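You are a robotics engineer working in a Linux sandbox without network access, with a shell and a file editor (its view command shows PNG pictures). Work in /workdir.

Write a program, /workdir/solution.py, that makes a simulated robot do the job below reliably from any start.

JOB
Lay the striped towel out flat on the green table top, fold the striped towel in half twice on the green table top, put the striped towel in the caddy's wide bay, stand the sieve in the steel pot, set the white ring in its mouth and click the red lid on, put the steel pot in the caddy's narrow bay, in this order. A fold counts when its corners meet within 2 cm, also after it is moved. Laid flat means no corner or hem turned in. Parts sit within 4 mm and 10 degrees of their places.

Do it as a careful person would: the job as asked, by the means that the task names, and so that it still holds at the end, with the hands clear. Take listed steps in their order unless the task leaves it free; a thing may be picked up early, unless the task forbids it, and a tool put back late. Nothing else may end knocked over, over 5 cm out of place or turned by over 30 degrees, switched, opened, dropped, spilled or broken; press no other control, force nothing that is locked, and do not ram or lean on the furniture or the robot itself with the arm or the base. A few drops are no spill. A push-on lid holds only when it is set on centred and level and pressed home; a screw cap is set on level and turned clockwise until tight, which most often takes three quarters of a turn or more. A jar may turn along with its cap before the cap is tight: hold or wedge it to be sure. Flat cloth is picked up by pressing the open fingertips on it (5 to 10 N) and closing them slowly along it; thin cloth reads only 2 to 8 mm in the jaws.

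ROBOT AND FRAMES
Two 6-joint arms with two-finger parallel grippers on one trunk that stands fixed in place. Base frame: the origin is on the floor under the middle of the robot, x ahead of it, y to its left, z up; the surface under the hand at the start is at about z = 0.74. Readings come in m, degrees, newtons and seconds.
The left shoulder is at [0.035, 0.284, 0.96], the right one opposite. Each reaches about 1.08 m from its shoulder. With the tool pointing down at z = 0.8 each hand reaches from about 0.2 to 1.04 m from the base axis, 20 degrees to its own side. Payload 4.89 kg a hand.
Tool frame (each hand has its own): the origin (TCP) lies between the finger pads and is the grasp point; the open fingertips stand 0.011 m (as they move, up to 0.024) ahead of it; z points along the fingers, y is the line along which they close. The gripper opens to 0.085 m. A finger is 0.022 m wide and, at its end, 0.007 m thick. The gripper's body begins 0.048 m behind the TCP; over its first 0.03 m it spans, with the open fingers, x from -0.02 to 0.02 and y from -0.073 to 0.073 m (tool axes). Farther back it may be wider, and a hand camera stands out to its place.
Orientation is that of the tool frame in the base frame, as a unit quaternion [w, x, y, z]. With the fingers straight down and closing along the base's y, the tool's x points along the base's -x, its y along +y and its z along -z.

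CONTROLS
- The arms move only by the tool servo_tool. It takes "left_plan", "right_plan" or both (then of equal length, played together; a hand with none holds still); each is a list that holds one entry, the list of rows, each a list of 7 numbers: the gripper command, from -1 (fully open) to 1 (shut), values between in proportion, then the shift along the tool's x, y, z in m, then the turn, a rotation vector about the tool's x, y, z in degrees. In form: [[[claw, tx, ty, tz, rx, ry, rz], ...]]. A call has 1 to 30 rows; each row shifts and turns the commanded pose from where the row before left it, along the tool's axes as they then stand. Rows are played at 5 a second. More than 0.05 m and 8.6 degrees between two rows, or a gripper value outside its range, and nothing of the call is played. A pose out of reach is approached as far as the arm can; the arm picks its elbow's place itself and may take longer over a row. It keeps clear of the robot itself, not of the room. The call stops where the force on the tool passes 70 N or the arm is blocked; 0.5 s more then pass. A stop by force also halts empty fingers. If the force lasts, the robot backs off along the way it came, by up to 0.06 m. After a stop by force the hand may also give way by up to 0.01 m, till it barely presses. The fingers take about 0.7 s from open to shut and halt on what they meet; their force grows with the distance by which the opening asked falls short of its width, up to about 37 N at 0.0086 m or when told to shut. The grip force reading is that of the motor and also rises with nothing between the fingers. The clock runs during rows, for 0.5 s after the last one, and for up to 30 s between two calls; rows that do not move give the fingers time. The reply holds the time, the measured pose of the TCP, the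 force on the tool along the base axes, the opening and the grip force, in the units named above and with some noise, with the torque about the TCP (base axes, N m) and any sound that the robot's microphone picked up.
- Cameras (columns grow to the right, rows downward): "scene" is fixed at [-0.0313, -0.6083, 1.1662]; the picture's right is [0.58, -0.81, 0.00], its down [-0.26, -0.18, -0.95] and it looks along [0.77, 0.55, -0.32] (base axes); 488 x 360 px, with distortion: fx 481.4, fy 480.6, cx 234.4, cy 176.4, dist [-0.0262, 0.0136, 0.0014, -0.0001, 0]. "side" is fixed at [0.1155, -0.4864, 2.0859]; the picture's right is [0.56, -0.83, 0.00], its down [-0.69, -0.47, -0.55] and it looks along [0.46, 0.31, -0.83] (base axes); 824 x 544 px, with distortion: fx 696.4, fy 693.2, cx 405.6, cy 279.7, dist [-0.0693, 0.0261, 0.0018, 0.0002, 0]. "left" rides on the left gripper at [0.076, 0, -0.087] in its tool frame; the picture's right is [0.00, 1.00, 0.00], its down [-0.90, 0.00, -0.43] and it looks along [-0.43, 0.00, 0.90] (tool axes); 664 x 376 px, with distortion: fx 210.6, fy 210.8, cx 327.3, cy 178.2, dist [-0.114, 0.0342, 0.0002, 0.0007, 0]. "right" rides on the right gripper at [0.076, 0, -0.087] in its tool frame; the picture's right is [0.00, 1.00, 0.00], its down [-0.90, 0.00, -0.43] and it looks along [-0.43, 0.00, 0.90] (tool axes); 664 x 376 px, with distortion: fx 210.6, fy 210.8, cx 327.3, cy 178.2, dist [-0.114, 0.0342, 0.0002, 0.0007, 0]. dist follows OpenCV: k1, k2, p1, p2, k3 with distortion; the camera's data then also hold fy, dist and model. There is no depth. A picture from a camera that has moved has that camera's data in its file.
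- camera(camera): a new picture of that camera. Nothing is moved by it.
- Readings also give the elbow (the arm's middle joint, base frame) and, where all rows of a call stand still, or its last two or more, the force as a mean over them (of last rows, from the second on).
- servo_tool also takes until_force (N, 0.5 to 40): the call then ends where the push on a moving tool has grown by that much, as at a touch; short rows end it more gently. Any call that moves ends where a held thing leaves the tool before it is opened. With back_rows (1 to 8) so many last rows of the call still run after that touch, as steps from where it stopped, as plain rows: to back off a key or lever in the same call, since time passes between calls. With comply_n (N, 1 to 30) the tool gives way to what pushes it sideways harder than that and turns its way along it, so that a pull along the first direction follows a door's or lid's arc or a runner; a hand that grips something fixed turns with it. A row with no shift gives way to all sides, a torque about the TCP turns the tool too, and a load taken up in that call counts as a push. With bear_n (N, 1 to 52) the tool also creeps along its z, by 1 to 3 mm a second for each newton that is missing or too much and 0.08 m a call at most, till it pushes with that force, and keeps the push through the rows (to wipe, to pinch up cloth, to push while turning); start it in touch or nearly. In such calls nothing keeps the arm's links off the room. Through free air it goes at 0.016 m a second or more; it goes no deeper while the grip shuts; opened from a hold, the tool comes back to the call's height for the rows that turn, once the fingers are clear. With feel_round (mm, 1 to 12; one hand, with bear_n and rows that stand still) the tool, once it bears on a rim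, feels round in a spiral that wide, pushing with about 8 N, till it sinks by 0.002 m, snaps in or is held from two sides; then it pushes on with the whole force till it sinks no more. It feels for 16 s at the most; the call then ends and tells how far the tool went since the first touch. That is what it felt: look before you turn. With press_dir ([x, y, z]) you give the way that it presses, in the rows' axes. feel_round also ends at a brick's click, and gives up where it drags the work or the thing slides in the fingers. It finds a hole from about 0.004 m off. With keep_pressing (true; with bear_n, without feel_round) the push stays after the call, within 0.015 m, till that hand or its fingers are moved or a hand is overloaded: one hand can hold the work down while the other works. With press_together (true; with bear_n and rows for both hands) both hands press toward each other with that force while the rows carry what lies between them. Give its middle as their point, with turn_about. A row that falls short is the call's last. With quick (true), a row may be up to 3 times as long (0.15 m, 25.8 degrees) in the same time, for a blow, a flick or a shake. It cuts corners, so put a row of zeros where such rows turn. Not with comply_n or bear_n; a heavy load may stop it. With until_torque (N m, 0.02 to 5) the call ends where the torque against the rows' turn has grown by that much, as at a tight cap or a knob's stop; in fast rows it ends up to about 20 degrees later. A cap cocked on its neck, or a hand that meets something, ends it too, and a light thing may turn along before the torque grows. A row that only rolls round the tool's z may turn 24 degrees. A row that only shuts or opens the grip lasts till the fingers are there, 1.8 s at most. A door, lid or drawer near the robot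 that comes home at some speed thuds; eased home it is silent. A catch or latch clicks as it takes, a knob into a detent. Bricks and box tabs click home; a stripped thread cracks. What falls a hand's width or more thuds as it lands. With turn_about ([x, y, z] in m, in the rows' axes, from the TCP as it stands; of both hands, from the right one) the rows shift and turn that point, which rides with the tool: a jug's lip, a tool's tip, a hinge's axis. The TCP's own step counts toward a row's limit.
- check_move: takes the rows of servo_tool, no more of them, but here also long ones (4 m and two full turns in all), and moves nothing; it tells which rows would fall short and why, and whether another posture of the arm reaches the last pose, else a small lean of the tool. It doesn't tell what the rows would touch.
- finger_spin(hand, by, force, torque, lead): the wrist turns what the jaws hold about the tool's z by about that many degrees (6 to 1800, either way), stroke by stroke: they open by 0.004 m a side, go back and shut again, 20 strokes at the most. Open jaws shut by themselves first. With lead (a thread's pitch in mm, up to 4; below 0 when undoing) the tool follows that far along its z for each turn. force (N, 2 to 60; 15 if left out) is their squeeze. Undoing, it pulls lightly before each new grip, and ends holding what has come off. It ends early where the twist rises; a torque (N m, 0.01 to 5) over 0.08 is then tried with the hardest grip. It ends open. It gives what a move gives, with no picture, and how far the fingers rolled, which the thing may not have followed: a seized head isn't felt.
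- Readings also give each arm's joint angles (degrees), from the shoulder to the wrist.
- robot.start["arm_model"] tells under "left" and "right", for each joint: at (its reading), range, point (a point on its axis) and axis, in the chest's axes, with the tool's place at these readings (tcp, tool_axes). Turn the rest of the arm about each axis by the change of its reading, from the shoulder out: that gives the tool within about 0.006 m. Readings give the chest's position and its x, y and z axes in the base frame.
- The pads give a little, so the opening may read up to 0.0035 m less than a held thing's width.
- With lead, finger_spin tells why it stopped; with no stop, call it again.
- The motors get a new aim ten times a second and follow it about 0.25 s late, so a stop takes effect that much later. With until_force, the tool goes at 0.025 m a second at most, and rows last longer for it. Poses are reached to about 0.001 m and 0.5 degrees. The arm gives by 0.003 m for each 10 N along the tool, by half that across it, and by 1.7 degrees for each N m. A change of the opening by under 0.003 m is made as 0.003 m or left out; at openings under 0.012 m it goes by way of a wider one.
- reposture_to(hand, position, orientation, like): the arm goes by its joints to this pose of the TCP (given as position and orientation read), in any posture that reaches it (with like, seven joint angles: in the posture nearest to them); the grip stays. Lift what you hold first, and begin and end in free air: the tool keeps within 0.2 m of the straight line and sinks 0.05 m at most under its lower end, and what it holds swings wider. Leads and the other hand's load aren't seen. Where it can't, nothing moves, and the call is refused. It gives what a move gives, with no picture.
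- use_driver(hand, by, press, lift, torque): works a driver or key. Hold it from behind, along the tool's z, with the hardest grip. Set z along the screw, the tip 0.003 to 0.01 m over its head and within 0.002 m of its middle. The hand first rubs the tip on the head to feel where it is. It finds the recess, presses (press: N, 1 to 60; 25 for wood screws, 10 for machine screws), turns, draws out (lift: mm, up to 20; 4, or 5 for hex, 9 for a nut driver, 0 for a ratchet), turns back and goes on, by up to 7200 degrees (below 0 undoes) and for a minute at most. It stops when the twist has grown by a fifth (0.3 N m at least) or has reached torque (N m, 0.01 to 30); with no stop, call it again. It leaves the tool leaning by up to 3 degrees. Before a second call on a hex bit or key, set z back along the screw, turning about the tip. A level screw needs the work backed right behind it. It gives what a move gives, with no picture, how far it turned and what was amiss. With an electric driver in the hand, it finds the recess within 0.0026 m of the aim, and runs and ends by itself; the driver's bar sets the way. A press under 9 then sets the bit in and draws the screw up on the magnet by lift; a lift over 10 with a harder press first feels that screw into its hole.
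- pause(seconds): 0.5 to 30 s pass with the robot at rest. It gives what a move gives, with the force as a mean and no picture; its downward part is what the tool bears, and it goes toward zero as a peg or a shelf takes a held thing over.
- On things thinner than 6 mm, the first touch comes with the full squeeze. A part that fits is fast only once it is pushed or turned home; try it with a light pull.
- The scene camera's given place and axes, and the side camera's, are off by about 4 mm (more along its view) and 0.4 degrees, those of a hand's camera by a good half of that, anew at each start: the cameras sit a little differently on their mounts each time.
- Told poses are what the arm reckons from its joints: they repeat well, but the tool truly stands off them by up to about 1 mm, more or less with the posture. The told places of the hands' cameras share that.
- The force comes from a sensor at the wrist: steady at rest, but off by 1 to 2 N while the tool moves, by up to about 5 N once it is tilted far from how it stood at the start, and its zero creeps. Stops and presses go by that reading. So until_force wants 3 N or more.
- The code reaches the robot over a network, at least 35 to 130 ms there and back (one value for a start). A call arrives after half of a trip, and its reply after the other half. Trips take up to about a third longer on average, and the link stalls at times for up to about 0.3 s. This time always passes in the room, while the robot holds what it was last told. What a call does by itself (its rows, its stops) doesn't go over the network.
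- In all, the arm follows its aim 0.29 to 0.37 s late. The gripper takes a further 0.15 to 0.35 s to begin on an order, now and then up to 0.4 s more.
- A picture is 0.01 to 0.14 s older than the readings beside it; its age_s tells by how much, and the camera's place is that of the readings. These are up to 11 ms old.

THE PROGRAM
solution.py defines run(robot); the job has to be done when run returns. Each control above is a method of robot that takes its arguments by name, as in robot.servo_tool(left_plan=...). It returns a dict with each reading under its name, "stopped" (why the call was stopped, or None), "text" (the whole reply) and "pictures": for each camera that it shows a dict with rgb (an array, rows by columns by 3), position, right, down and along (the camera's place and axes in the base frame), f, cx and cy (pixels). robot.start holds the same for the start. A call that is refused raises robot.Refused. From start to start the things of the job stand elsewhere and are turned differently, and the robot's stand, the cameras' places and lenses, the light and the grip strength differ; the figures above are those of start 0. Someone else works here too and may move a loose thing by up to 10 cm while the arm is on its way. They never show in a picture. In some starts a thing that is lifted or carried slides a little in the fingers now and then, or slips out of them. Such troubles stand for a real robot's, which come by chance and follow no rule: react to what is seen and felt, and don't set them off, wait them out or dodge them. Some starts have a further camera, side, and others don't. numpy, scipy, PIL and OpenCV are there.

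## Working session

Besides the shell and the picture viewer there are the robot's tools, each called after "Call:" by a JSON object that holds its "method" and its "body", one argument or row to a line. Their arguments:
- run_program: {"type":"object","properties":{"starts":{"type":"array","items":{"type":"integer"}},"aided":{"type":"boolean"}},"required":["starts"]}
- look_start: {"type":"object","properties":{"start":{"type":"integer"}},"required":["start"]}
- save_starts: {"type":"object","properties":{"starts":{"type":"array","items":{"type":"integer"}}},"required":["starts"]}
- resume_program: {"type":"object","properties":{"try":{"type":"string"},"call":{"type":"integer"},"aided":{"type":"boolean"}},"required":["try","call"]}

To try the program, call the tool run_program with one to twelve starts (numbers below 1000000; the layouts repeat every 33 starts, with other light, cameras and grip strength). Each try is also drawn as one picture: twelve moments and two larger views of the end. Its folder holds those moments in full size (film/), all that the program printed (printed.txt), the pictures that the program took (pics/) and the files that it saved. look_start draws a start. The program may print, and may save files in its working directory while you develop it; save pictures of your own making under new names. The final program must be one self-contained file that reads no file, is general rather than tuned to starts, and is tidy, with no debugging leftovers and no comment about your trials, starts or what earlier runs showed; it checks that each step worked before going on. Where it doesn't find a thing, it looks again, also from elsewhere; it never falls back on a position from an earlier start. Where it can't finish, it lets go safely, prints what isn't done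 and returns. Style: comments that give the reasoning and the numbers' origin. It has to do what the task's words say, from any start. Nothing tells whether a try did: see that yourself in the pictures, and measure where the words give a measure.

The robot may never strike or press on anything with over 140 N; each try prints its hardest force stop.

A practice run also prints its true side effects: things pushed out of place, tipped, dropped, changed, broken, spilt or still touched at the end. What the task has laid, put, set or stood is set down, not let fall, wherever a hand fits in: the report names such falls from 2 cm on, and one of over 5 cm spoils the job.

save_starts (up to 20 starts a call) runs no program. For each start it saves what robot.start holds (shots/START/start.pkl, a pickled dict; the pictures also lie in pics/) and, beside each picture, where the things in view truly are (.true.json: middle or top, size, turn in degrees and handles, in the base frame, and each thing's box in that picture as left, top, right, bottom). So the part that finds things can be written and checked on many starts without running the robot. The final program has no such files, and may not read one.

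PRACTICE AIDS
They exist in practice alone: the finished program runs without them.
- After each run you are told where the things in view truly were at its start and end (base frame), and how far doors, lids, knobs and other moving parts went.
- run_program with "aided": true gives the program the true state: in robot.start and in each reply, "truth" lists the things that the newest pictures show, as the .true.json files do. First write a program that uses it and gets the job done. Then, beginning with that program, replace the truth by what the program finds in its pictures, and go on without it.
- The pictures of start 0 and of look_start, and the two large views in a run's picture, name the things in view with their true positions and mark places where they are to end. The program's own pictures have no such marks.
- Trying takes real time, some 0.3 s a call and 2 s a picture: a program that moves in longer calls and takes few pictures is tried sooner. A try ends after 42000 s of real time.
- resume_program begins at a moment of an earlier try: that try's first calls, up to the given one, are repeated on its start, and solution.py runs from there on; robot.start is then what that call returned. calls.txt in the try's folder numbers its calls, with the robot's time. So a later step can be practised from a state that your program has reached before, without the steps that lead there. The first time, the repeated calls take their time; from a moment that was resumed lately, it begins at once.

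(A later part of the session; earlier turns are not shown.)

```bash
cd /workdir; sed -n 1,400p src/d_towel.py
```

```text
# ----------------------------------------------------------------------------------------------
# Handling the towel
# ----------------------------------------------------------------------------------------------

INSET = 0.018       # from the corner along the hem, so that the 22 mm finger is wholly on the cloth
LAYER = 0.002       # the towel's thickness
PRESSED = 0.0007    # and what is left of that under a fingertip or in the jaws
OVERHANG = {1: 0.019, 2: 0.0205, 4: 0.0235}     # over the table's edge, by layers; 0.04 would hang straight down
LEAST_GRIP = {1: 0.001, 2: 0.0021, 4: 0.0033}   # a little under what the jaws read on that many layers
GAP = 0.005         # between the table's edge and the fingertips that take the overhang
ABOVE = 0.012       # the fingertips' height over the cloth when they let a hem go
RIGHT_HANDS_REACH = 0.24    # the y up to which the right arm keeps 7 cm from the parked left one
AHEAD = np.array([1.0, 0.0])
PARKED = {"left": To((0.6, 0.42, 1.02), DOWN, OPEN), "right": To((0.62, -0.25, 1.02), DOWN, OPEN)}


def tip_pose(xy, height, axes, opening=0.0):
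    """The pose at which the fingertips' middle is over xy, and their lowest edge `height` over the table."""
    below = 0.011 * abs(axes[2, 0]) + (opening / 2 + 0.007) * abs(axes[2, 1])
    return at(xy, TABLE_Z + height + below) - tip_length(opening) * axes[:, 2], axes


def table_lean(hand, places, yaw):
    """The least lean about the closing line that brings the fingertips to the places, or None. A lean
    that lowers the hand's camera is kept to 22 degrees, which leaves it 7 cm up, clear of the caddy."""
    for lean in sorted(range(-44, 23, 2), key=abs):
        if all(reaches(hand, *tip_pose(xy, 0.01, hand_axes(yaw, lean))) for xy in places):
            return lean
    return None


def low_pose(hand, xy, height, yaw, opening=0.0):
    """Fingertips level, `height` over xy, and as upright as the reach allows."""
    p, axes = tip_pose(xy, height, hand_axes(yaw, table_lean(hand, [xy], yaw) or 0))
    return tip_pose(xy, height, within_reach(hand, p, axes), opening)


def hem_pose(hand, xy, height, lean, pointing, side):
    """For holding a hem by its faces: the fingers lean toward `pointing` (at 90 degrees they are level)
    and close in that same upright plane. `side` puts the camera on the right (1) or on the left (-1).
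    A lean back toward the robot is given up as far as the reach demands."""
    while True:
        axes = hand_axes(bearing(pointing) + 90 * side, lean, bearing(pointing))
        p = at(xy, TABLE_Z + height) - tip_length(0) * axes[:, 2]
        if lean >= 30 or reaches(hand, p, axes):
            return p, within_reach(hand, p, axes)
        lean += 1


class Hold:
    """Where a hand takes a near hem by its faces: `inset` in from the right (side 1) or left (-1) corner."""

    def __init__(self, hand, side, inset):
        self.hand, self.side, self.inset = hand, side, inset


class Pinch:
    """A place to pinch cloth. The inner finger comes down at `anchor` and stays there, so that the
    rest of the towel isn't pulled; the other comes down further along `outward` and sweeps in."""

    def __init__(self, hand, anchor, outward, opening, slack=45):
        self.hand, self.anchor, self.opening = hand, np.asarray(anchor, float), opening
        self.level = 0.0        # of what the cloth lies on, over the table
        # Of the two yaws that close along `outward`, first the one with the camera away from the other hand.
        ahead = radial(hand, anchor) + (20 if hand == "right" else -20)
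        square = ahead + wrap(bearing(outward) - 90 - ahead, 180)
        away = square + wrap(radial(hand, anchor) - square, 180)
        # Where reach is short, the closing line is turned so that the lean is away from the shoulder.
        yaws = [square + np.sign(away - square) * min(given, abs(away - square)) for given in range(0, slack + 1, 5)]
        for self.yaw in [y for yaw in yaws for y in (yaw, yaw - 180 * np.sign(yaw - ahead)) if abs(y - ahead) < 160]:
            side = heading(self.yaw + 90)
            self.outward = side if side @ outward > 0 else -side
            self.lean = table_lean(hand, [self.anchor, self.anchor + self.outward * opening / 2], self.yaw)
            if self.lean is not None:
                break

    def possible(self):
        return self.lean is not None

    def ready(self):
        """The pose with the open fingertips just over the cloth."""
        axes = hand_axes(self.yaw, self.lean)
        return tip_pose(self.anchor + self.outward * self.opening / 2, self.level + 0.005, axes, self.opening)


def hem_pinch(hand, place, outward, bite):
    """A pinch that takes `bite` of the hem at `place`; the outer finger starts just off the cloth."""
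    return Pinch(hand, place - bite * outward, outward, bite + 0.006)


def hem_pinches(ends, bite=0.034):
    """Pinches for both hands at the left and the right end of a long hem."""
    left, right = ends
    along = unit(left.xy - right.xy)
    outward = -across(along) * np.sign(across(along) @ (left.short + right.short))
    return [hem_pinch(h, c.xy - s * along * (INSET if c.score else INSET + 0.005), outward, bite)
            for h, c, s in zip(HANDS, ends, (1, -1))]


def corner_pinch(hand, corner):
    """A pinch that straddles a corner 2.2 cm in from its tip, where it is as wide as the jaws."""
    centre, side = corner.xy + 0.022 * corner.inward, across(corner.inward)
    side = side * np.sign(side @ heading(radial(hand, centre)))
    pinch = Pinch(hand, centre, side, 0.044, slack=90)
    pinch.anchor = centre - pinch.outward * pinch.opening / 2
    return pinch


LONG_HEM = [Hold("left", -1, INSET), Hold("right", 1, INSET)]


def facing(hand, yaw, direction, wanted):
    """The yaw that turns a direction in the held cloth as wanted, as far as the wrist comfortably goes."""
    ahead = 20 if hand == "right" else -10
    return ahead + np.clip(wrap(yaw + bearing(wanted) - bearing(direction) - ahead), -125, 125)


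class TowelJob:
    def __init__(self, arms, find_caddy):
        self.arms, self.find_caddy = arms, find_caddy
        self.front = self.right = self.left = None      # the free part of the table
        self.middle = None                              # where the towel is laid out
        self.mount_errors = {}
        self.pinched = True         # whether the towel was last held by a pinch
        self.further = 0.0          # how much further than usual a hem is drawn over the edge
        self.bite = None            # how deep the hem that was taken there lies in the jaws

    def travel(self, ways):
        """Moves empty hands; those that are low first rise over the tallest thing on the table."""
        clear = TABLE_Z + 0.13
        now = {h: self.arms.aim[h][0] for h in ways}
        if any(p[2] < clear - 0.01 for p in now.values()):
            ways = {h: [To(at(now[h], max(now[h][2], clear)))] + way for h, way in ways.items()}
        return self.arms.move(ways, quick=True)

    def park(self, *hands):
        away = [h for h in hands if dist(self.arms.aim[h][0], PARKED[h].p) > 0.01 or self.arms.opening[h] < OPEN]
        if away:
            self.travel({h: [PARKED[h]] for h in away})

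    # ---- looking

    def view(self, near, hand="left", height=1.05, park=True, layers=1):
        """A map from above. It is clear of the fingers from 0.19 behind `near` to 0.18 ahead of it."""
        ways = {h: [PARKED[h]] for h in HANDS if h != hand and park}
        self.travel({hand: [To(*view_pose(hand, near, height), OPEN), To()], **ways})
        return Map(self.arms.picture(hand), TABLE_Z + layers * LAYER)

    def close_up(self, hand):
        """A picture with the camera's place corrected. The hand's first one has to show its empty jaws shut."""
        picture = self.arms.picture(hand)
        if hand not in self.mount_errors:
            self.mount_errors[hand] = mount_error(picture)
            log('mount', hand, self.mount_errors[hand])  #DBG
        return {**picture, "position": picture["position"] + self.mount_errors[hand] @ [picture["right"], picture["down"]]}

    def look(self, near, height=1.05, layers=1):
        """The towel as seen from above, from higher up or elsewhere if it isn't wholly in view."""
        lookouts = [(0.8, 0.25), (0.85, -0.15), (0.9, 0.1)]
        for attempt in range(5):
            hand = "right" if near[1] < 0 else "left"
            towel = Towel(self.view(near, hand, height + 0.03 * attempt, layers=layers))
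            dbg_towel(towel)  #DBG
            if towel.found and (towel.whole or attempt >= 3):
                return towel
            if towel.found:
                near = (towel.rim.min(0) + towel.rim.max(0)) / 2
                near[0] = min(near[0] - 0.02 * attempt, 0.92)
            elif lookouts:
                near = lookouts.pop(0)
        raise Trouble("the towel wasn't found on the table")

    def survey(self):
        """Finds the towel, the table's front edge and the free stretch between the other things."""
        seen = [Towel(Map(self.arms.robot.start["pictures"][h])) for h in HANDS]
        near = max((t for t in seen if t.found), key=lambda t: t.area, default=None)
        near = np.array([0.85, 0.2]) if near is None else near.centre
        towel = self.look(np.array([min(near[0] - 0.06, 0.86), near[1]]))
        things = towel.view.xy[sum(blobs(towel.obstacles, 0.0004 / towel.view.cell ** 2), np.zeros_like(towel.mask))]
        self.front = self.view((0.78, towel.centre[1]), height=1.0, layers=0).front_edge(towel.centre[1])
        ys = things[(things[:, 0] > self.front + 0.02) & (things[:, 0] < self.front + 0.4), 1]
        self.right = max(ys[ys < towel.centre[1]], default=towel.centre[1] - 0.3)
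        self.left = min(ys[ys > towel.centre[1]], default=towel.centre[1] + 0.3)
        # The right hand is the one short of reach, so the towel goes only 6 cm clear of that side.
        self.middle = np.array([self.front + 0.035 + TOWEL_SHORT / 2, self.right + 0.065 + TOWEL_LONG / 2])
        log('survey', self.front, self.right, self.left, self.middle)  #DBG
        return towel

    # ---- taking hold and letting go

    def hover(self, *pinches):
        ways = {}
        for pinch in pinches:
            p, axes = pinch.ready()
            ways[pinch.hand] = [To(p - 0.05 * axes[:, 2] + 0.015 * UP, axes, pinch.opening), To()]
        return self.travel(ways)

    def pinch(self, *pinches):
        """From hovering, presses the open fingertips on the cloth and closes them along it. True if
        every hand then holds cloth; if not, all have let go."""
        arms, down, shut = self.arms, {}, {}
        for pinch in pinches:
            p, axes = pinch.ready()
            down[pinch.hand] = [To(p + 0.012 * UP, axes, rows=2), To(p)]
            p = p - 0.004 * UP
            sweep = pinch.opening / 2 * at(pinch.outward, 0)
            # The gripper follows about a row later than the arm, so it is sent off a row earlier.
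            shut[pinch.hand] = [To(p), To(), To(opening=0.8 * pinch.opening), To(p - 0.8 * sweep, opening=0, rows=4),
                                To(p - sweep), To(rows=2)]
        hands, self.pinched = list(down), True
        if arms.move(down):
            arms.move(shut, bear_n=7)
            if any(arms.width(h) > 0.012 for h in hands):
                arms.pause()
            if self.holding(*hands):
                return True
        arms.move({h: [To(arms.aim[h][0] + 0.012 * UP), To(opening=0.04), To(),
                       To(arms.aim[h][0] + 0.06 * UP, rows=2)] for h in hands})
        return False

    def holding(self, *hands):
        """Cloth reads 2 to 8 mm in the jaws (a small loop less), empty jaws 0."""
        return all(0.0005 < self.arms.width(h) < 0.02 and self.arms.opening[h] == 0 for h in hands)

    def let_go(self, outward, length):
        """Opens a little and draws the jaws outward, so that the inner finger lays the held end over."""
        ways = {}
        for hand, direction in outward.items():
            p = self.arms.aim[hand][0] + length * at(direction, 0)
            ways[hand] = [To(opening=0.022), To(), To(p, rows=4), To(p + 0.05 * UP, rows=2)]
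        self.arms.move(ways)

    # ---- spreading

    def yaw(self, hand):
        return tilt_and_yaw(hand, *self.arms.aim[hand])[1]

    def trail(self, hand, yaw):
        """Lifts the towel till it hangs free from one hand, then lowers it toward the left, so that
        its lowest corners trail behind. True if the hand still holds it."""
        arms, x, y = self.arms, self.front + 0.14, self.right + 0.11
        length = 0.42 if hand == "left" else max(0, RIGHT_HANDS_REACH - y)
        top = np.hypot(TOWEL_LONG, TOWEL_SHORT) + 0.04
        now = arms.aim[hand][0]
        way = [To(at(now, max(now[2], TABLE_Z + 0.2)))]
        for part, height in ((0, top), (0.24, top - 0.08), (0.57, top - 0.2), (1, top - 0.36)):
            way.append(To(*carry_pose(hand, (x, y + part * length, TABLE_Z + height), yaw), rows=4))
        arms.move({hand: way})
        return self.holding(hand)

    def put_down(self, trailing=False):
        """With one hand or none left on the towel, it is laid along the table and let go."""
        arms = self.arms
        held = [h for h in HANDS if self.holding(h)]
        held = held[:1]
        self.travel({h: [To(opening=0.04), PARKED[h]] for h in HANDS if h not in held})
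        for hand in held:
            if trailing or self.trail(hand, np.clip(self.yaw(hand), -90, 90)):
                xy = np.array([self.front + 0.14, np.clip(arms.aim[hand][0][1], self.right + 0.1, self.left - 0.1)])
                arms.move({hand: [To(*low_pose(hand, xy, 0.04, self.yaw(hand)), rows=4)]})
                self.let_go({hand: AHEAD}, 0.0)

    def hang_and_trail(self, corner):
        """Lifts the towel by one corner and trails it. The right hand takes a corner of the trailing
        end, the one on the same long hem if it shows, and both lay the towel out."""
        arms = self.arms
        first = corner_pinch("left", corner)
        if not (self.hover(first) and self.pinch(first)):
            return
        yaw = facing("left", first.yaw, corner.inward, (0, -1))
        if not self.trail("left", yaw):
            return self.put_down()
        end = Towel(self.view((self.front + 0.17, self.right + 0.19), "right", 1.0, park=False))
        dbg_towel(end)  #DBG
        if not end.found:
            return self.put_down(trailing=True)
        held = arms.aim["left"][0][:2]
        tip = end.tip(end.rim[end.rim[:, 1].argmin()])
        corners = [c for c in end.corners() if c.score > 0.4 and c.xy[1] < tip.xy[1] + 0.14]
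        on_hem = [c for c in corners if c.xy[1] > tip.xy[1] + 0.035 and unit(held - c.xy) @ c.long > 0.8]
        choice = on_hem + [c for c in corners if c.xy[1] < tip.xy[1] + 0.035] + [tip]
        # The hands keep 22 cm apart, and both fingers have to come down on the table.
        pinches = [corner_pinch("right", c) for c in choice if c.xy[1] < held[1] - 0.22 and c.xy[0] > self.front + 0.01]
        second = next((p for p in pinches if p.possible()), None)
        log('trail', [(c.xy.round(3).tolist(), round(float(c.score), 2)) for c in choice], 'on_hem', len(on_hem), second and (second.yaw, second.lean))  #DBG
        if not (second and self.hover(second) and self.pinch(second) and self.holding("left")):
            return self.put_down(trailing=True)
        self.lay({"left": yaw, "right": second.yaw}, min(dist(arms.aim["left"][0], arms.aim["right"][0]) - 0.03, 0.42))

    def lay(self, yaws, span, bite=0.034, stretch=True):
        """Lifts the towel clear with both hands, pulls it taut between them, lets it hang in front of
        the table and draws it back on over the edge, which combs out what has curled in."""
        arms, end = self.arms, self.middle[0] + TOWEL_SHORT / 2 - bite - 0.45 * ABOVE

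        def both(x, height, rows=1):
            places = {h: np.array([x, self.middle[1] + s * span / 2]) for h, s in zip(HANDS, (1, -1))}
            return {h: To(*low_pose(h, places[h], height, yaws[h]), rows=rows) for h in HANDS}

        def play(*stations, **options):
            return arms.move({h: [s[h] for s in stations] for h in HANDS}, **options)

        rise = {h: To(arms.aim[h][0] + max(0, TABLE_Z + 0.12 - arms.aim[h][0][2]) * UP) for h in HANDS}
        if not (play(rise, both(self.front + 0.1, 0.3, 5)) and self.holding(*HANDS)):
            return self.put_down()
        if stretch:
            span = 0.45
            play(both(self.front + 0.1, 0.3), until_force=3)
            # A hem gives about 4 mm for each newton; all but a little of that is handed back.
            pull = (arms.force("right")[1] - arms.force("left")[1]) / 2
            tips = [arms.aim[h][0] + tip_length(0) * arms.aim[h][1][:, 2] for h in HANDS]
            span = tips[0][1] - tips[1][1] - 0.004 * max(0, pull - 0.7)
            log('span', span, pull)  #DBG
        if not self.holding(*HANDS):
            return self.put_down()
        # Held closer together than a long hem's ends, it would hang too deep to come back on in full.
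        out = [both(self.front - 0.07, 0.26), both(self.front - 0.06, 0.1, 4)] if span > 0.32 else [both(self.front + 0.05, 0.42)]
        back = [both(end - 0.11, 0.09, 7), both(end - 0.04, 0.04, 3), both(end, ABOVE, 3)]
        if not (play(*out, *back) and self.holding(*HANDS)):
            return self.put_down()
        self.let_go({h: AHEAD for h in HANDS}, bite + 0.45 * ABOVE)

    def lay_by_faces(self, left, right, inward):
        """Takes the near hem by its faces and lays the towel out from it. False if it wasn't touched."""
        log('hem', 'faces', left, right)  #DBG
        places = self.take_at_edge(LONG_HEM, [left, right], TOWEL_SHORT * inward, 1)
        if places:
            self.pinched = False
            self.arms.move({k.hand: self.lift(k, p, AHEAD, 0.2) for k, p in zip(LONG_HEM, places)})
            self.lay({"left": -90, "right": 90}, dist(*places), self.bite, stretch=False)
        return places is not None

    def lay_by_hem(self, ends):
        """Takes the two ends of a long hem and lays the towel out from it."""
        left, right = ends
        # Two clean corners a full hem apart need no stretching.
        clean = min(c.score for c in ends) > 0.45 and dist(left.xy, right.xy) > TOWEL_LONG - 0.005
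        inward = unit(left.short + right.short)
        if clean and inward[0] > 0.95 and self.in_lane(left.xy, right.xy) and self.lay_by_faces(left.xy, right.xy, inward):
            return
        pinches = hem_pinches(ends)
        log('hem', clean, [(c.xy.round(3).tolist(), round(float(c.score), 2)) for c in ends], [(round(p.yaw), p.lean) for p in pinches])  #DBG
        if all(p.possible() for p in pinches) and self.hover(*pinches) and self.pinch(*pinches):
            swing = 90 - bearing(left.xy - right.xy)
            self.lay({p.hand: p.yaw + swing for p in pinches}, dist(pinches[0].anchor, pinches[1].anchor), stretch=not clean)

    def in_lane(self, left, right):
        """Whether hands at these two places keep clear of the other things on the table."""
        return self.right + 0.015 < right[1] and left[1] < self.left - 0.015

    def fetch(self, towel):
        """Brings the towel back from the caddy or from among the parts. It is pinched where it is
        widest, at a height that is found by touch, and lifted straight up until it hangs free."""
        arms = self.arms
        depth = cv2.distanceTransform(towel.mask.astype(np.uint8), cv2.DIST_L2, 3)
        widest = towel.view.xy[depth > 0.9 * depth.max()]
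        centre = widest[np.linalg.norm(widest - towel.centre, axis=1).argmin()]
        side = across(heading(radial("right", centre)))
        pinch = Pinch("right", centre - 0.022 * side, side, 0.044)
        if not pinch.possible():
            raise Trouble("the towel lies out of reach")
        pinch.level = 0.03
        self.park("left")
        self.hover(pinch)
        p = pinch.ready()[0]
        arms.move({"right": [To(p + 0.04 * UP), To(p - 0.04 * UP)]}, until_force=3)
        pinch.level += arms.pose("right")[0][2] - p[2] + 0.005
        log('fetch', centre, pinch.level)  #DBG
        if self.pinch(pinch):
            arms.move({"right": [To(*carry_pose("right", at(arms.aim["right"][0], TABLE_Z + 0.48), pinch.yaw))]})
            self.put_down()

    def start_afresh(self, towel):
        """Hangs the towel by a corner and lays it down again; gives it as it then lies."""
        corners = [c for c in towel.corners() + towel.tips()
                   if c.xy[0] > self.front + 0.02 and c.xy[1] > self.right and corner_pinch("left", c).possible()]
        if corners:
            log('hang', corners[0].xy, corners[0].score)  #DBG
            self.hang_and_trail(corners[0])
        else:
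            self.fetch(towel)
        return self.look(self.middle)

    def laid_out(self, towel):
        """Whether the towel is flat, with a long hem to the table's edge and clear of the other things."""
        near_right, near_left = towel.frame()[:2]
        return towel.shaped(1) and near_left[1] - near_right[1] > 0.95 * TOWEL_LONG and self.in_lane(near_left, near_right)

    def spread(self, towel):
        """Lays the towel out from a long hem until it is flat. Where none shows, or where that has
        stopped helping, it is hung by a corner and laid out afresh."""
        patience, smoothings = 4, 3
        for _ in range(30):
            if self.laid_out(towel):
                if not (self.pinched and smoothings):
                    return towel
                # Pinched corners stay standing up by 1 to 2 cm. Laid over, they are drawn flat.
                near_right, near_left, far_left, far_right = towel.frame()
                self.lay_by_faces(near_left, near_right, unit(far_left + far_right - near_left - near_right))
                towel, smoothings = self.look(self.middle), smoothings - 1
                continue
```

```bash
cd /workdir; sed -n 400,740p src/d_towel.py; cat src/y_main.py
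```

```text
                continue
            before = towel.area
            hems = [e for e in towel.long_hems(towel.corners()) if all(p.possible() for p in hem_pinches(e))]
            if hems and patience > 0:
                self.lay_by_hem(hems[0])
                towel = self.look(self.middle)
                patience -= 1 if towel.area > min(before + 0.008, 0.88 * TOWEL_LONG * TOWEL_SHORT) else 2
            else:
                towel, patience = self.start_afresh(towel), 4
        raise Trouble("the towel doesn't lie flat")

    # ---- taking a hem by its faces. A pinch leaves a crease that stands up by 2 cm; this leaves none.

    def over(self, starts, layers, opening=0.0):
        """Brings the fingertips 5 cm over {hand: (xy, yaw)}."""
        return self.travel({h: [To(*low_pose(h, xy, layers * LAYER + 0.05, yaw, opening), opening), To()]
                            for h, (xy, yaw) in starts.items()})

    def slide(self, paths, layers):
        """Presses the fingertips on the cloth and slides it along {hand: [(xy, yaw), ...]}. The pads
        grip it better than the layers grip each other, and those better than the table."""
        arms = self.arms

        def station(hand, place, height, rows):
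            return To(*low_pose(hand, place[0], layers * PRESSED + height, place[1], arms.opening[hand]), rows=rows)

        # bear_n creeps slowly, so the rows themselves go as deep as the arm gives under its 5 N.
        arms.move({h: [station(h, path[0], 0.02, 2), station(h, path[0], 0.005, 2)] for h, path in paths.items()})
        arms.move({h: [station(h, path[0], -0.001, 1), To(rows=2)] + [station(h, p, -0.001, 3) for p in path[1:]] + [To()]
                   for h, path in paths.items()}, bear_n=5)
        arms.move({h: [To(arms.aim[h][0] + 0.015 * UP), To(arms.aim[h][0] + 0.06 * UP)] for h in paths})

    def take_at_edge(self, holds, corners, depth, layers):
        """Draws the near hem a little over the table's edge and takes it by its faces; `depth` leads
        from that hem to the far one. Gives the fingertips' places; [] if a grip was bad, None if a
        corner wasn't where it had been seen."""
        inward, along = unit(depth), across(unit(depth))
        yaws = [bearing(inward) + 90 * k.side for k in holds]
        # A single hand pulls on the middle of the folded towel's width, so as not to turn it.
        presses = [0.045 * inward + k.side * (0.025 if len(holds) > 1 else TOWEL_SHORT / 4) * along for k in holds]
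        self.over({k.hand: (c + p, yaw) for k, c, p, yaw in zip(holds, corners, presses, yaws)}, layers)
        pictures = [self.close_up(k.hand) for k in holds]
        seen = [corner_near(picture, c, -inward - k.side * along, TABLE_Z + layers * LAYER, self.front)
                for picture, k, c in zip(pictures, holds, corners)]
        if any(s is None or dist(s, c) > 0.02 for s, c in zip(seen, corners)):
            return None
        # Each hand goes by the edge as its own camera sees it.
        fronts = [edge_near(picture, self.front, s[1] - 0.03 * k.side) for picture, k, s in zip(pictures, holds, seen)]
        self.front = float(np.mean(fronts))
        grips = [s + k.side * k.inset * along for k, s in zip(holds, seen)]
        overhang = OVERHANG[layers] + self.further
        self.bite = overhang - GAP
        if len(holds) > 1:
            swing, y = -bearing(inward), (grips[0][1] + grips[1][1]) / 2
            goals = [np.array([x - overhang, y - k.side * dist(*grips) / 2]) for k, x in zip(holds, fronts)]
        else:
            # Askew, one side of the finger comes nearer to the edge than its middle.
            x = fronts[0] - overhang - 0.011 * abs(inward[1])
            swing, goals = 0, [grips[0] + (x - grips[0][0]) / inward[0] * inward]
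        spin = turn(UP, swing)[:2, :2]
        paths = {k.hand: [(s + p, yaw), (goal + spin @ (s + p - grip), yaw + swing)]
                 for k, s, p, yaw, grip, goal in zip(holds, seen, presses, yaws, grips, goals)}
        self.slide(paths, layers)
        inward = spin @ inward
        places = [goal + self.bite * inward for goal in goals]
        log('edge', fronts, [p.round(4).tolist() for p in places], bearing(inward))  #DBG
        if self.scoop(holds, places, inward, layers):
            return places
        # Pushed, cloth buckles, so it is pulled back on to the table by its far end.
        far = (dist(depth, 0) - 0.09) * inward
        paths = {h: [(path[-1][0] + far + k * inward, path[-1][1]) for k in (0, 0.045)] for h, path in paths.items()}
        self.over({h: path[0] for h, path in paths.items()}, layers)
        self.slide(paths, layers)
        return []

    def scoop(self, holds, places, inward, layers):
        """An overhanging hem droops by up to 45 degrees and doesn't slide on the pads. So the lower
        finger goes in under it, lifts it level, and stays there while the other comes down on it."""
        arms, wide = self.arms, 0.055 + 0.005 * layers
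        # Four layers that are gripped level and then bent up slide 8 mm on each other; gripped with
        # their ends bent up by 30 degrees, they come down again as they were.
        flattest = 60 if layers == 4 else 90
        near, under, shut, away = {}, {}, {}, {}
        for k, place in zip(holds, places):
            lean = next(a for a in range(flattest, 0, -2) if wrist_pitch(k.hand, *hem_pose(k.hand, place - 0.03 * inward, 0, a, inward, k.side)) < 268)

            def lower_finger(back, height, opening, rows, asked=None):
                p, axes = hem_pose(k.hand, place - back * inward, height, lean, inward, k.side)
                p = p + opening / 2 * axes[:, 1] * np.sign(axes[2, 1]) + (tip_length(0) - tip_length(opening)) * axes[:, 2]
                return To(p, axes, opening if asked is None else asked, rows)

            high = To(*hem_pose(k.hand, place - 0.04 * inward, 0.08, 35, inward, k.side), wide)
            # The top is 25 mm thick; any lower, the fingertip could hook under it.
            near[k.hand] = [high, lower_finger(0.028, -0.023, wide, 2), To()]
            under[k.hand] = [lower_finger(-0.002, -0.023, wide, 3), To(), lower_finger(0, 0.001, wide, 4)]
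            # The gripper follows some two rows later than the arm, so it is sent off as much earlier.
            shut[k.hand] = [To(opening=2 / 3 * wide, rows=2), lower_finger(0, 0.001, wide / 3, 4, 0), lower_finger(0, layers * LAYER / 2, 0, 2), To()]
            away[k.hand] = [To(opening=wide), To(at(place - 0.06 * inward, TABLE_Z + 0.01), rows=3), high]
            log('   lean', k.hand, lean)  #DBG
        arms.move(near, quick=True)
        if arms.move(under):
            dbg_pics(arms, list(under))  #DBG
            arms.move(shut)
            dbg_pics(arms, list(under))  #DBG
            if any(arms.width(h) > 0.0065 for h in shut):
                arms.pause()
            # A hem that drooped too far has rolled up in the jaws and reads 9 mm or more. Too little
            # means that a layer was too short to be caught.
            rolled = max(map(arms.width, shut)) > 0.0065 + 0.0005 * layers
            if not rolled and min(map(arms.width, shut)) > LEAST_GRIP[layers]:
                self.further = 0.0
                return True
            self.further = np.clip(self.further + (-0.003 if rolled else 0.003), -0.005, 0.006)
        arms.move(away)
        return False

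    @staticmethod
    def lift(hold, place, inward, height, ahead=0.0):
        """The way up from the edge. The fingers keep in line with the cloth, which hangs as a chain does."""
        return [To(*hem_pose(hold.hand, place + ahead * h / height * inward, h, lean, inward, hold.side), rows=3)
                for h, lean in ((0.03, 48), (0.075, 28), (height, 12))]

    def set_down(self, hands, way):
        """Opens and draws the jaws off a hem that is held just over its place. The lower finger lays it over."""
        arms, way = self.arms, 0.028 * unit(way)
        arms.move({h: [To(opening=0.02), To(), To(arms.aim[h][0] + way, rows=4), To(arms.aim[h][0] + way + 0.05 * UP, rows=2)]
                   for h in hands})

    # ---- folding

    def fold_over(self, towel, holds, layers, beyond):
        """Folds the near end of the towel onto its far end, and `beyond` past it."""
        arms, level = self.arms, TABLE_Z + layers * LAYER
        near_right, near_left, far_left, far_right = towel.frame()
        depth = (far_left + far_right - near_left - near_right) / 2
        inward, half = unit(depth), dist(depth, 0) / 2
        places = self.take_at_edge(holds, [near_right if k.side > 0 else near_left for k in holds], depth, layers)
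        if not places:
            return
        inward = AHEAD if len(holds) > 1 else inward
        along, hands = across(inward), [k.hand for k in holds]
        free = half - self.bite

        def station(k, xy, height, lean, rows):
            return To(*hem_pose(k.hand, xy, 2 * layers * LAYER + height, lean, inward, k.side), rows=rows)

        ways = {}
        for k, p in zip(holds, places):
            # Lifting the hem by half the length draws the far end in, so the crease comes 3 cm from the edge.
            crease = p + (0.03 + GAP) * inward
            ways[k.hand] = self.lift(k, p, inward, 1.08 * half) + [
                station(k, crease + 0.25 * free * inward, 0.93 * free, -5, 3),
                station(k, crease + 0.55 * free * inward, 0.68 * free, -20, 3),
                station(k, crease + (free - 0.04) * inward, 0.055, -30, 3), To()]
        if not (arms.move(ways) and self.holding(*hands)):
            return self.put_down()
        # The lower corners are in view now, and each hand goes by its own.
        ways, corners = {}, []
        for k, p in zip(holds, places):
            guess = p + (0.03 + GAP + half) * inward - k.side * k.inset * along
            corner = corner_near(self.close_up(k.hand), guess, inward - k.side * along, level, self.front)
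            corners.append(guess if corner is None else corner)
            # The sag of the overhang draws its corners in by 3 mm before the jaws close. The curve that
            # the cloth hangs in puts the hem 2 mm further; the right hand, less leant, leaves it 2 mm short.
            short = 0.002 if k.hand == "right" else -0.002
            end = corners[-1] + k.side * (k.inset - 0.003) * along + (beyond + short - self.bite) * inward
            ways[k.hand] = [station(k, end - 0.01 * inward, ABOVE + 0.02, -30, 3), station(k, end, ABOVE, -30, 3), To()]
            log('release', k.hand, end, np.degrees(np.arcsin(ways[k.hand][1].axes[0, 2])))  #DBG
        arms.move(ways)
        dbg_pics(arms, hands)  #DBG
        self.set_down(hands, at(inward, 0))
        dbg_pics(arms, hands)  #DBG
        if layers == 1:
            self.stroke(holds, corners)

    def stroke(self, holds, corners):
        """Passes the fingertips outward over the corners of the first fold, as one that has stayed curled
        up would be turned in by the second. They keep 5 mm over flat cloth, which the pads would drag."""
        ways = {}
        for k, corner in zip(holds, corners):
            outward = unit([1, -k.side])
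            ways[k.hand] = [To(*low_pose(k.hand, corner - back * outward, 2 * LAYER + height, 90 * k.side), 0, rows)
                            for back, height, rows in ((0.055, 0.04, 3), (0.055, 0.011, 2), (0.035, 0.005, 2), (0.008, 0.005, 2), (0.008, 0.05, 2))]
        self.arms.move(ways)

    def fold(self, towel, holds, layers, beyond=0.0):
        """Gives the towel after a fold, which is tried again as long as it leaves the towel as it was."""
        for _ in range(3):
            self.fold_over(towel, holds, layers, beyond)
            towel = self.look(np.array([self.front + 0.135, towel.centre[1]]), 1.02 if layers == 1 else 0.98, 2 * layers)
            if not (self.laid_out(towel) if layers == 1 else self.end_on(towel)):
                break
        return towel

    @staticmethod
    def end_on(towel):
        """Whether the towel is folded once and points at the table's edge."""
        near_right, _, _, far_right = towel.frame()
        return towel.shaped(2) and far_right[0] - near_right[0] > 0.92 * TOWEL_LONG

    def turn_strip(self, towel):
        """Turns the once folded towel under both hands, so that its right end comes to the table's edge."""
        near_right, near_left, far_left, far_right = towel.frame()
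        length = (near_left + far_left - near_right - far_right) / 2
        start, span = (near_right + far_right) / 2 + 0.045 * unit(length), dist(length, 0) - 0.08
        # The left arm has to pass the right wrist. In the arm model that leaves 6 cm at least if the
        # strip ends at this y, 8 degrees askew, and each hand presses 2.2 cm to its own side.
        y, askew, aside = np.clip(0.17, self.right + 0.1, self.left - 0.15), 8, 0.022
        paths = {"left": [], "right": []}
        for part in np.linspace(0, 1, 6):
            angle = bearing(length) + part * (askew - bearing(length))
            along = heading(angle)
            # The end's near corner slides along just behind the edge.
            x = self.front + 0.01 + along @ [0.045, TOWEL_SHORT / 4]
            xy = start + [min(1, 2 * part), part] * (np.array([x, y]) - start)
            paths["right"].append((xy - aside * across(along), angle))
            paths["left"].append((xy + span * along + aside * across(along), angle))
        self.over({h: path[0] for h, path in paths.items()}, 2, 0.05)
        self.slide(paths, 2)
        return self.look(np.array([self.front + 0.22, y + 0.02]), 1.13, 2)

    # ---- putting away

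    def turn_packet(self, towel):
        """Turns the folded towel under the left hand's open fingertips until its hems face the table's
        edge. Carried by its crease, its layers would fan out and come down up to 15 mm apart."""
        for _ in range(3):
            if not towel.shaped(4) or self.hems_on(towel):
                break
            by = wrap(180 - bearing(towel.open_end()))
            goal = np.array([self.front + 0.035 + TOWEL_LONG / 4, np.clip(0.15, self.right + 0.16, self.left - 0.16)])
            # The wrist turns as far to the one side of straight ahead as to the other.
            yaws = np.linspace(-by / 2, by / 2, 2 + int(abs(by)) // 50)
            path = [(towel.centre, yaws[0])] + [(goal, yaw) for yaw in yaws[1:]]
            self.over({"left": path[0]}, 4, 0.07)
            self.slide({"left": path}, 4)
            towel = self.look(goal, 0.98, 4)
            log('TURNED2', by)  #DBG
        return towel

    @staticmethod
    def hems_on(towel):
        """Whether the towel is folded twice and lies with its hems square to the table's edge."""
        return towel.shaped(4) and towel.open_end() @ AHEAD < -0.993 and towel.centre[1] < RIGHT_HANDS_REACH

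    def carry_to(self, towel, caddy):
        """Lays the folded towel in the wide bay, crease first. False if it wasn't lifted."""
        arms = self.arms
        near_right, near_left, far_left, far_right = towel.frame()
        depth = (far_left + far_right - near_left - near_right) / 2
        inward, length, width = unit(depth), dist(depth, 0), dist(near_left + far_left, near_right + far_right) / 2
        # As near to the four corners, which are on the left, as it can be held and still hang straight.
        aside = 0.012
        hold = Hold("right", -1, width / 2 - aside)
        places = self.take_at_edge([hold], [near_left], depth, 4)
        if not places:
            return False
        along = across(caddy.narrow_side)
        along = along * np.sign(along[0])
        hang = length - self.bite
        # The fingertips end 57 mm from the near wall, leaning by 22 degrees at most. That leaves the
        # crease 1 cm short of the far wall, and the finger's links clear of a pot in front of the caddy.
        end = caddy.wide_bay - (WIDE_BAY_SIZE[0] / 2 - 0.057) * along + aside * across(along)

        def station(ahead, height, lean, rows):
            return To(*hem_pose("right", end + ahead * along, CADDY_FLOOR + height, lean, along, hold.side), rows=rows)

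        # The crease is carried 9 cm high, over the tallest of the parts.
        way = self.lift(hold, places[0], inward, hang + 0.02, ahead=0.1)
        way.append(To(*hem_pose("right", places[0] + 0.14 * inward, hang + 0.09, 5, inward, hold.side), rows=3))
        way += [station(0.22, hang + 0.085, 5, 14), To(rows=2)]
        if arms.move({"right": way}) and self.holding("right"):
            dbg_pics(arms, ["right"])  #DBG
            # It comes down behind the far wall and is drawn in over it along the curve of a dragged
            # chain. With any slack, the lowest layer would bulge out backward and stay so.
            arms.move({"right": [station(0.22, hang + 0.005, 5, 4), station(0.18, 0.17, 10, 4), station(0.117, 0.13, 15, 4), station(0.06, 0.09, 22, 4),
                                 station(0.015, 0.048, 22, 4), station(0, 3 * LAYER + ABOVE, 22, 3), To()]})
            dbg_pics(arms, ["right"])  #DBG
            # The way back is upward, as the bay's wall is close behind.
            self.set_down(["right"], at(-along, 1))
            dbg_pics(arms, ["right"])  #DBG
        else:
            self.put_down()
        return True

    def stow(self, towel):
        """Gives the towel as it lies after it has been put in the wide bay, and whether it is neatly inside."""
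        for _ in range(3):
            towel = self.turn_packet(towel)
            if not self.hems_on(towel):
                return towel, False
            self.park("left")
            if self.carry_to(towel, self.find_caddy()):
                break
            towel = self.look(towel.centre, 0.98, 4)
        caddy = self.find_caddy()
        towel = Towel(Map(caddy.picture, TABLE_Z + CADDY_FLOOR + 4 * LAYER))
        dbg_towel(towel)  #DBG
        if towel.found and caddy.holds(towel.rim):
            return towel, towel.shaped(4)
        return self.look(self.middle), False

    # ---- the whole

    def do(self):
        """Whenever a check fails, the towel is shaken out and begun again."""
        towel = self.survey()
        for attempt in range(5):
            towel = self.spread(self.start_afresh(towel) if attempt else towel)
            log('FLAT')  #DBG
            towel = self.fold(towel, LONG_HEM, 1)
            log('FOLD1')  #DBG
            if not towel.shaped(2):
                continue
            towel = self.turn_strip(towel)
            log('TURNED')  #DBG
            if not self.end_on(towel):
                continue
            # One hand holds the end 4 cm from its loose corners; from its middle they would flop down
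            # and be turned in. Laying the folded towel in the bay takes its upper half back by 3 mm;
            # most of that is given in advance.
            towel = self.fold(towel, [Hold("left", 1, 0.04)], 2, beyond=0.002)
            log('FOLD2')  #DBG
            if not towel.shaped(4):
                continue
            towel, neat = self.stow(towel)
            log('STOWED', neat)  #DBG
            neat = neat and not (attempt == 0 and VAR.get('redo'))  #DBG
            if neat:
                return
        raise Trouble("the towel's corners don't meet")
# ----------------------------------------------------------------------------------------------
# The job
# ----------------------------------------------------------------------------------------------

def run(robot):
    VAR.update(variant())  #DBG
    arms = Arms(robot)
    pot = PotJob(arms)
    towel = TowelJob(arms, pot.find_caddy)
    steps = [("folding the towel and putting it in the wide bay", towel.do, towel.put_down),
             ("putting the pot together", pot.assemble, pot.let_go),
             ("putting the pot in the narrow bay", pot.stow, pot.let_go)]
    for done, (_, step, let_go) in enumerate(steps):
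        try:
            step()
        except (Trouble, robot.Refused) as trouble:
            print(f"Stopped, as {trouble}. Not done:", "; ".join(name for name, *_ in steps[done:]))
            log('TROUBLE', trouble)  #DBG
            let_go()
            break
    else:
        print("The job is done.")
        log('DONE')  #DBG
    towel.park(*HANDS)
```

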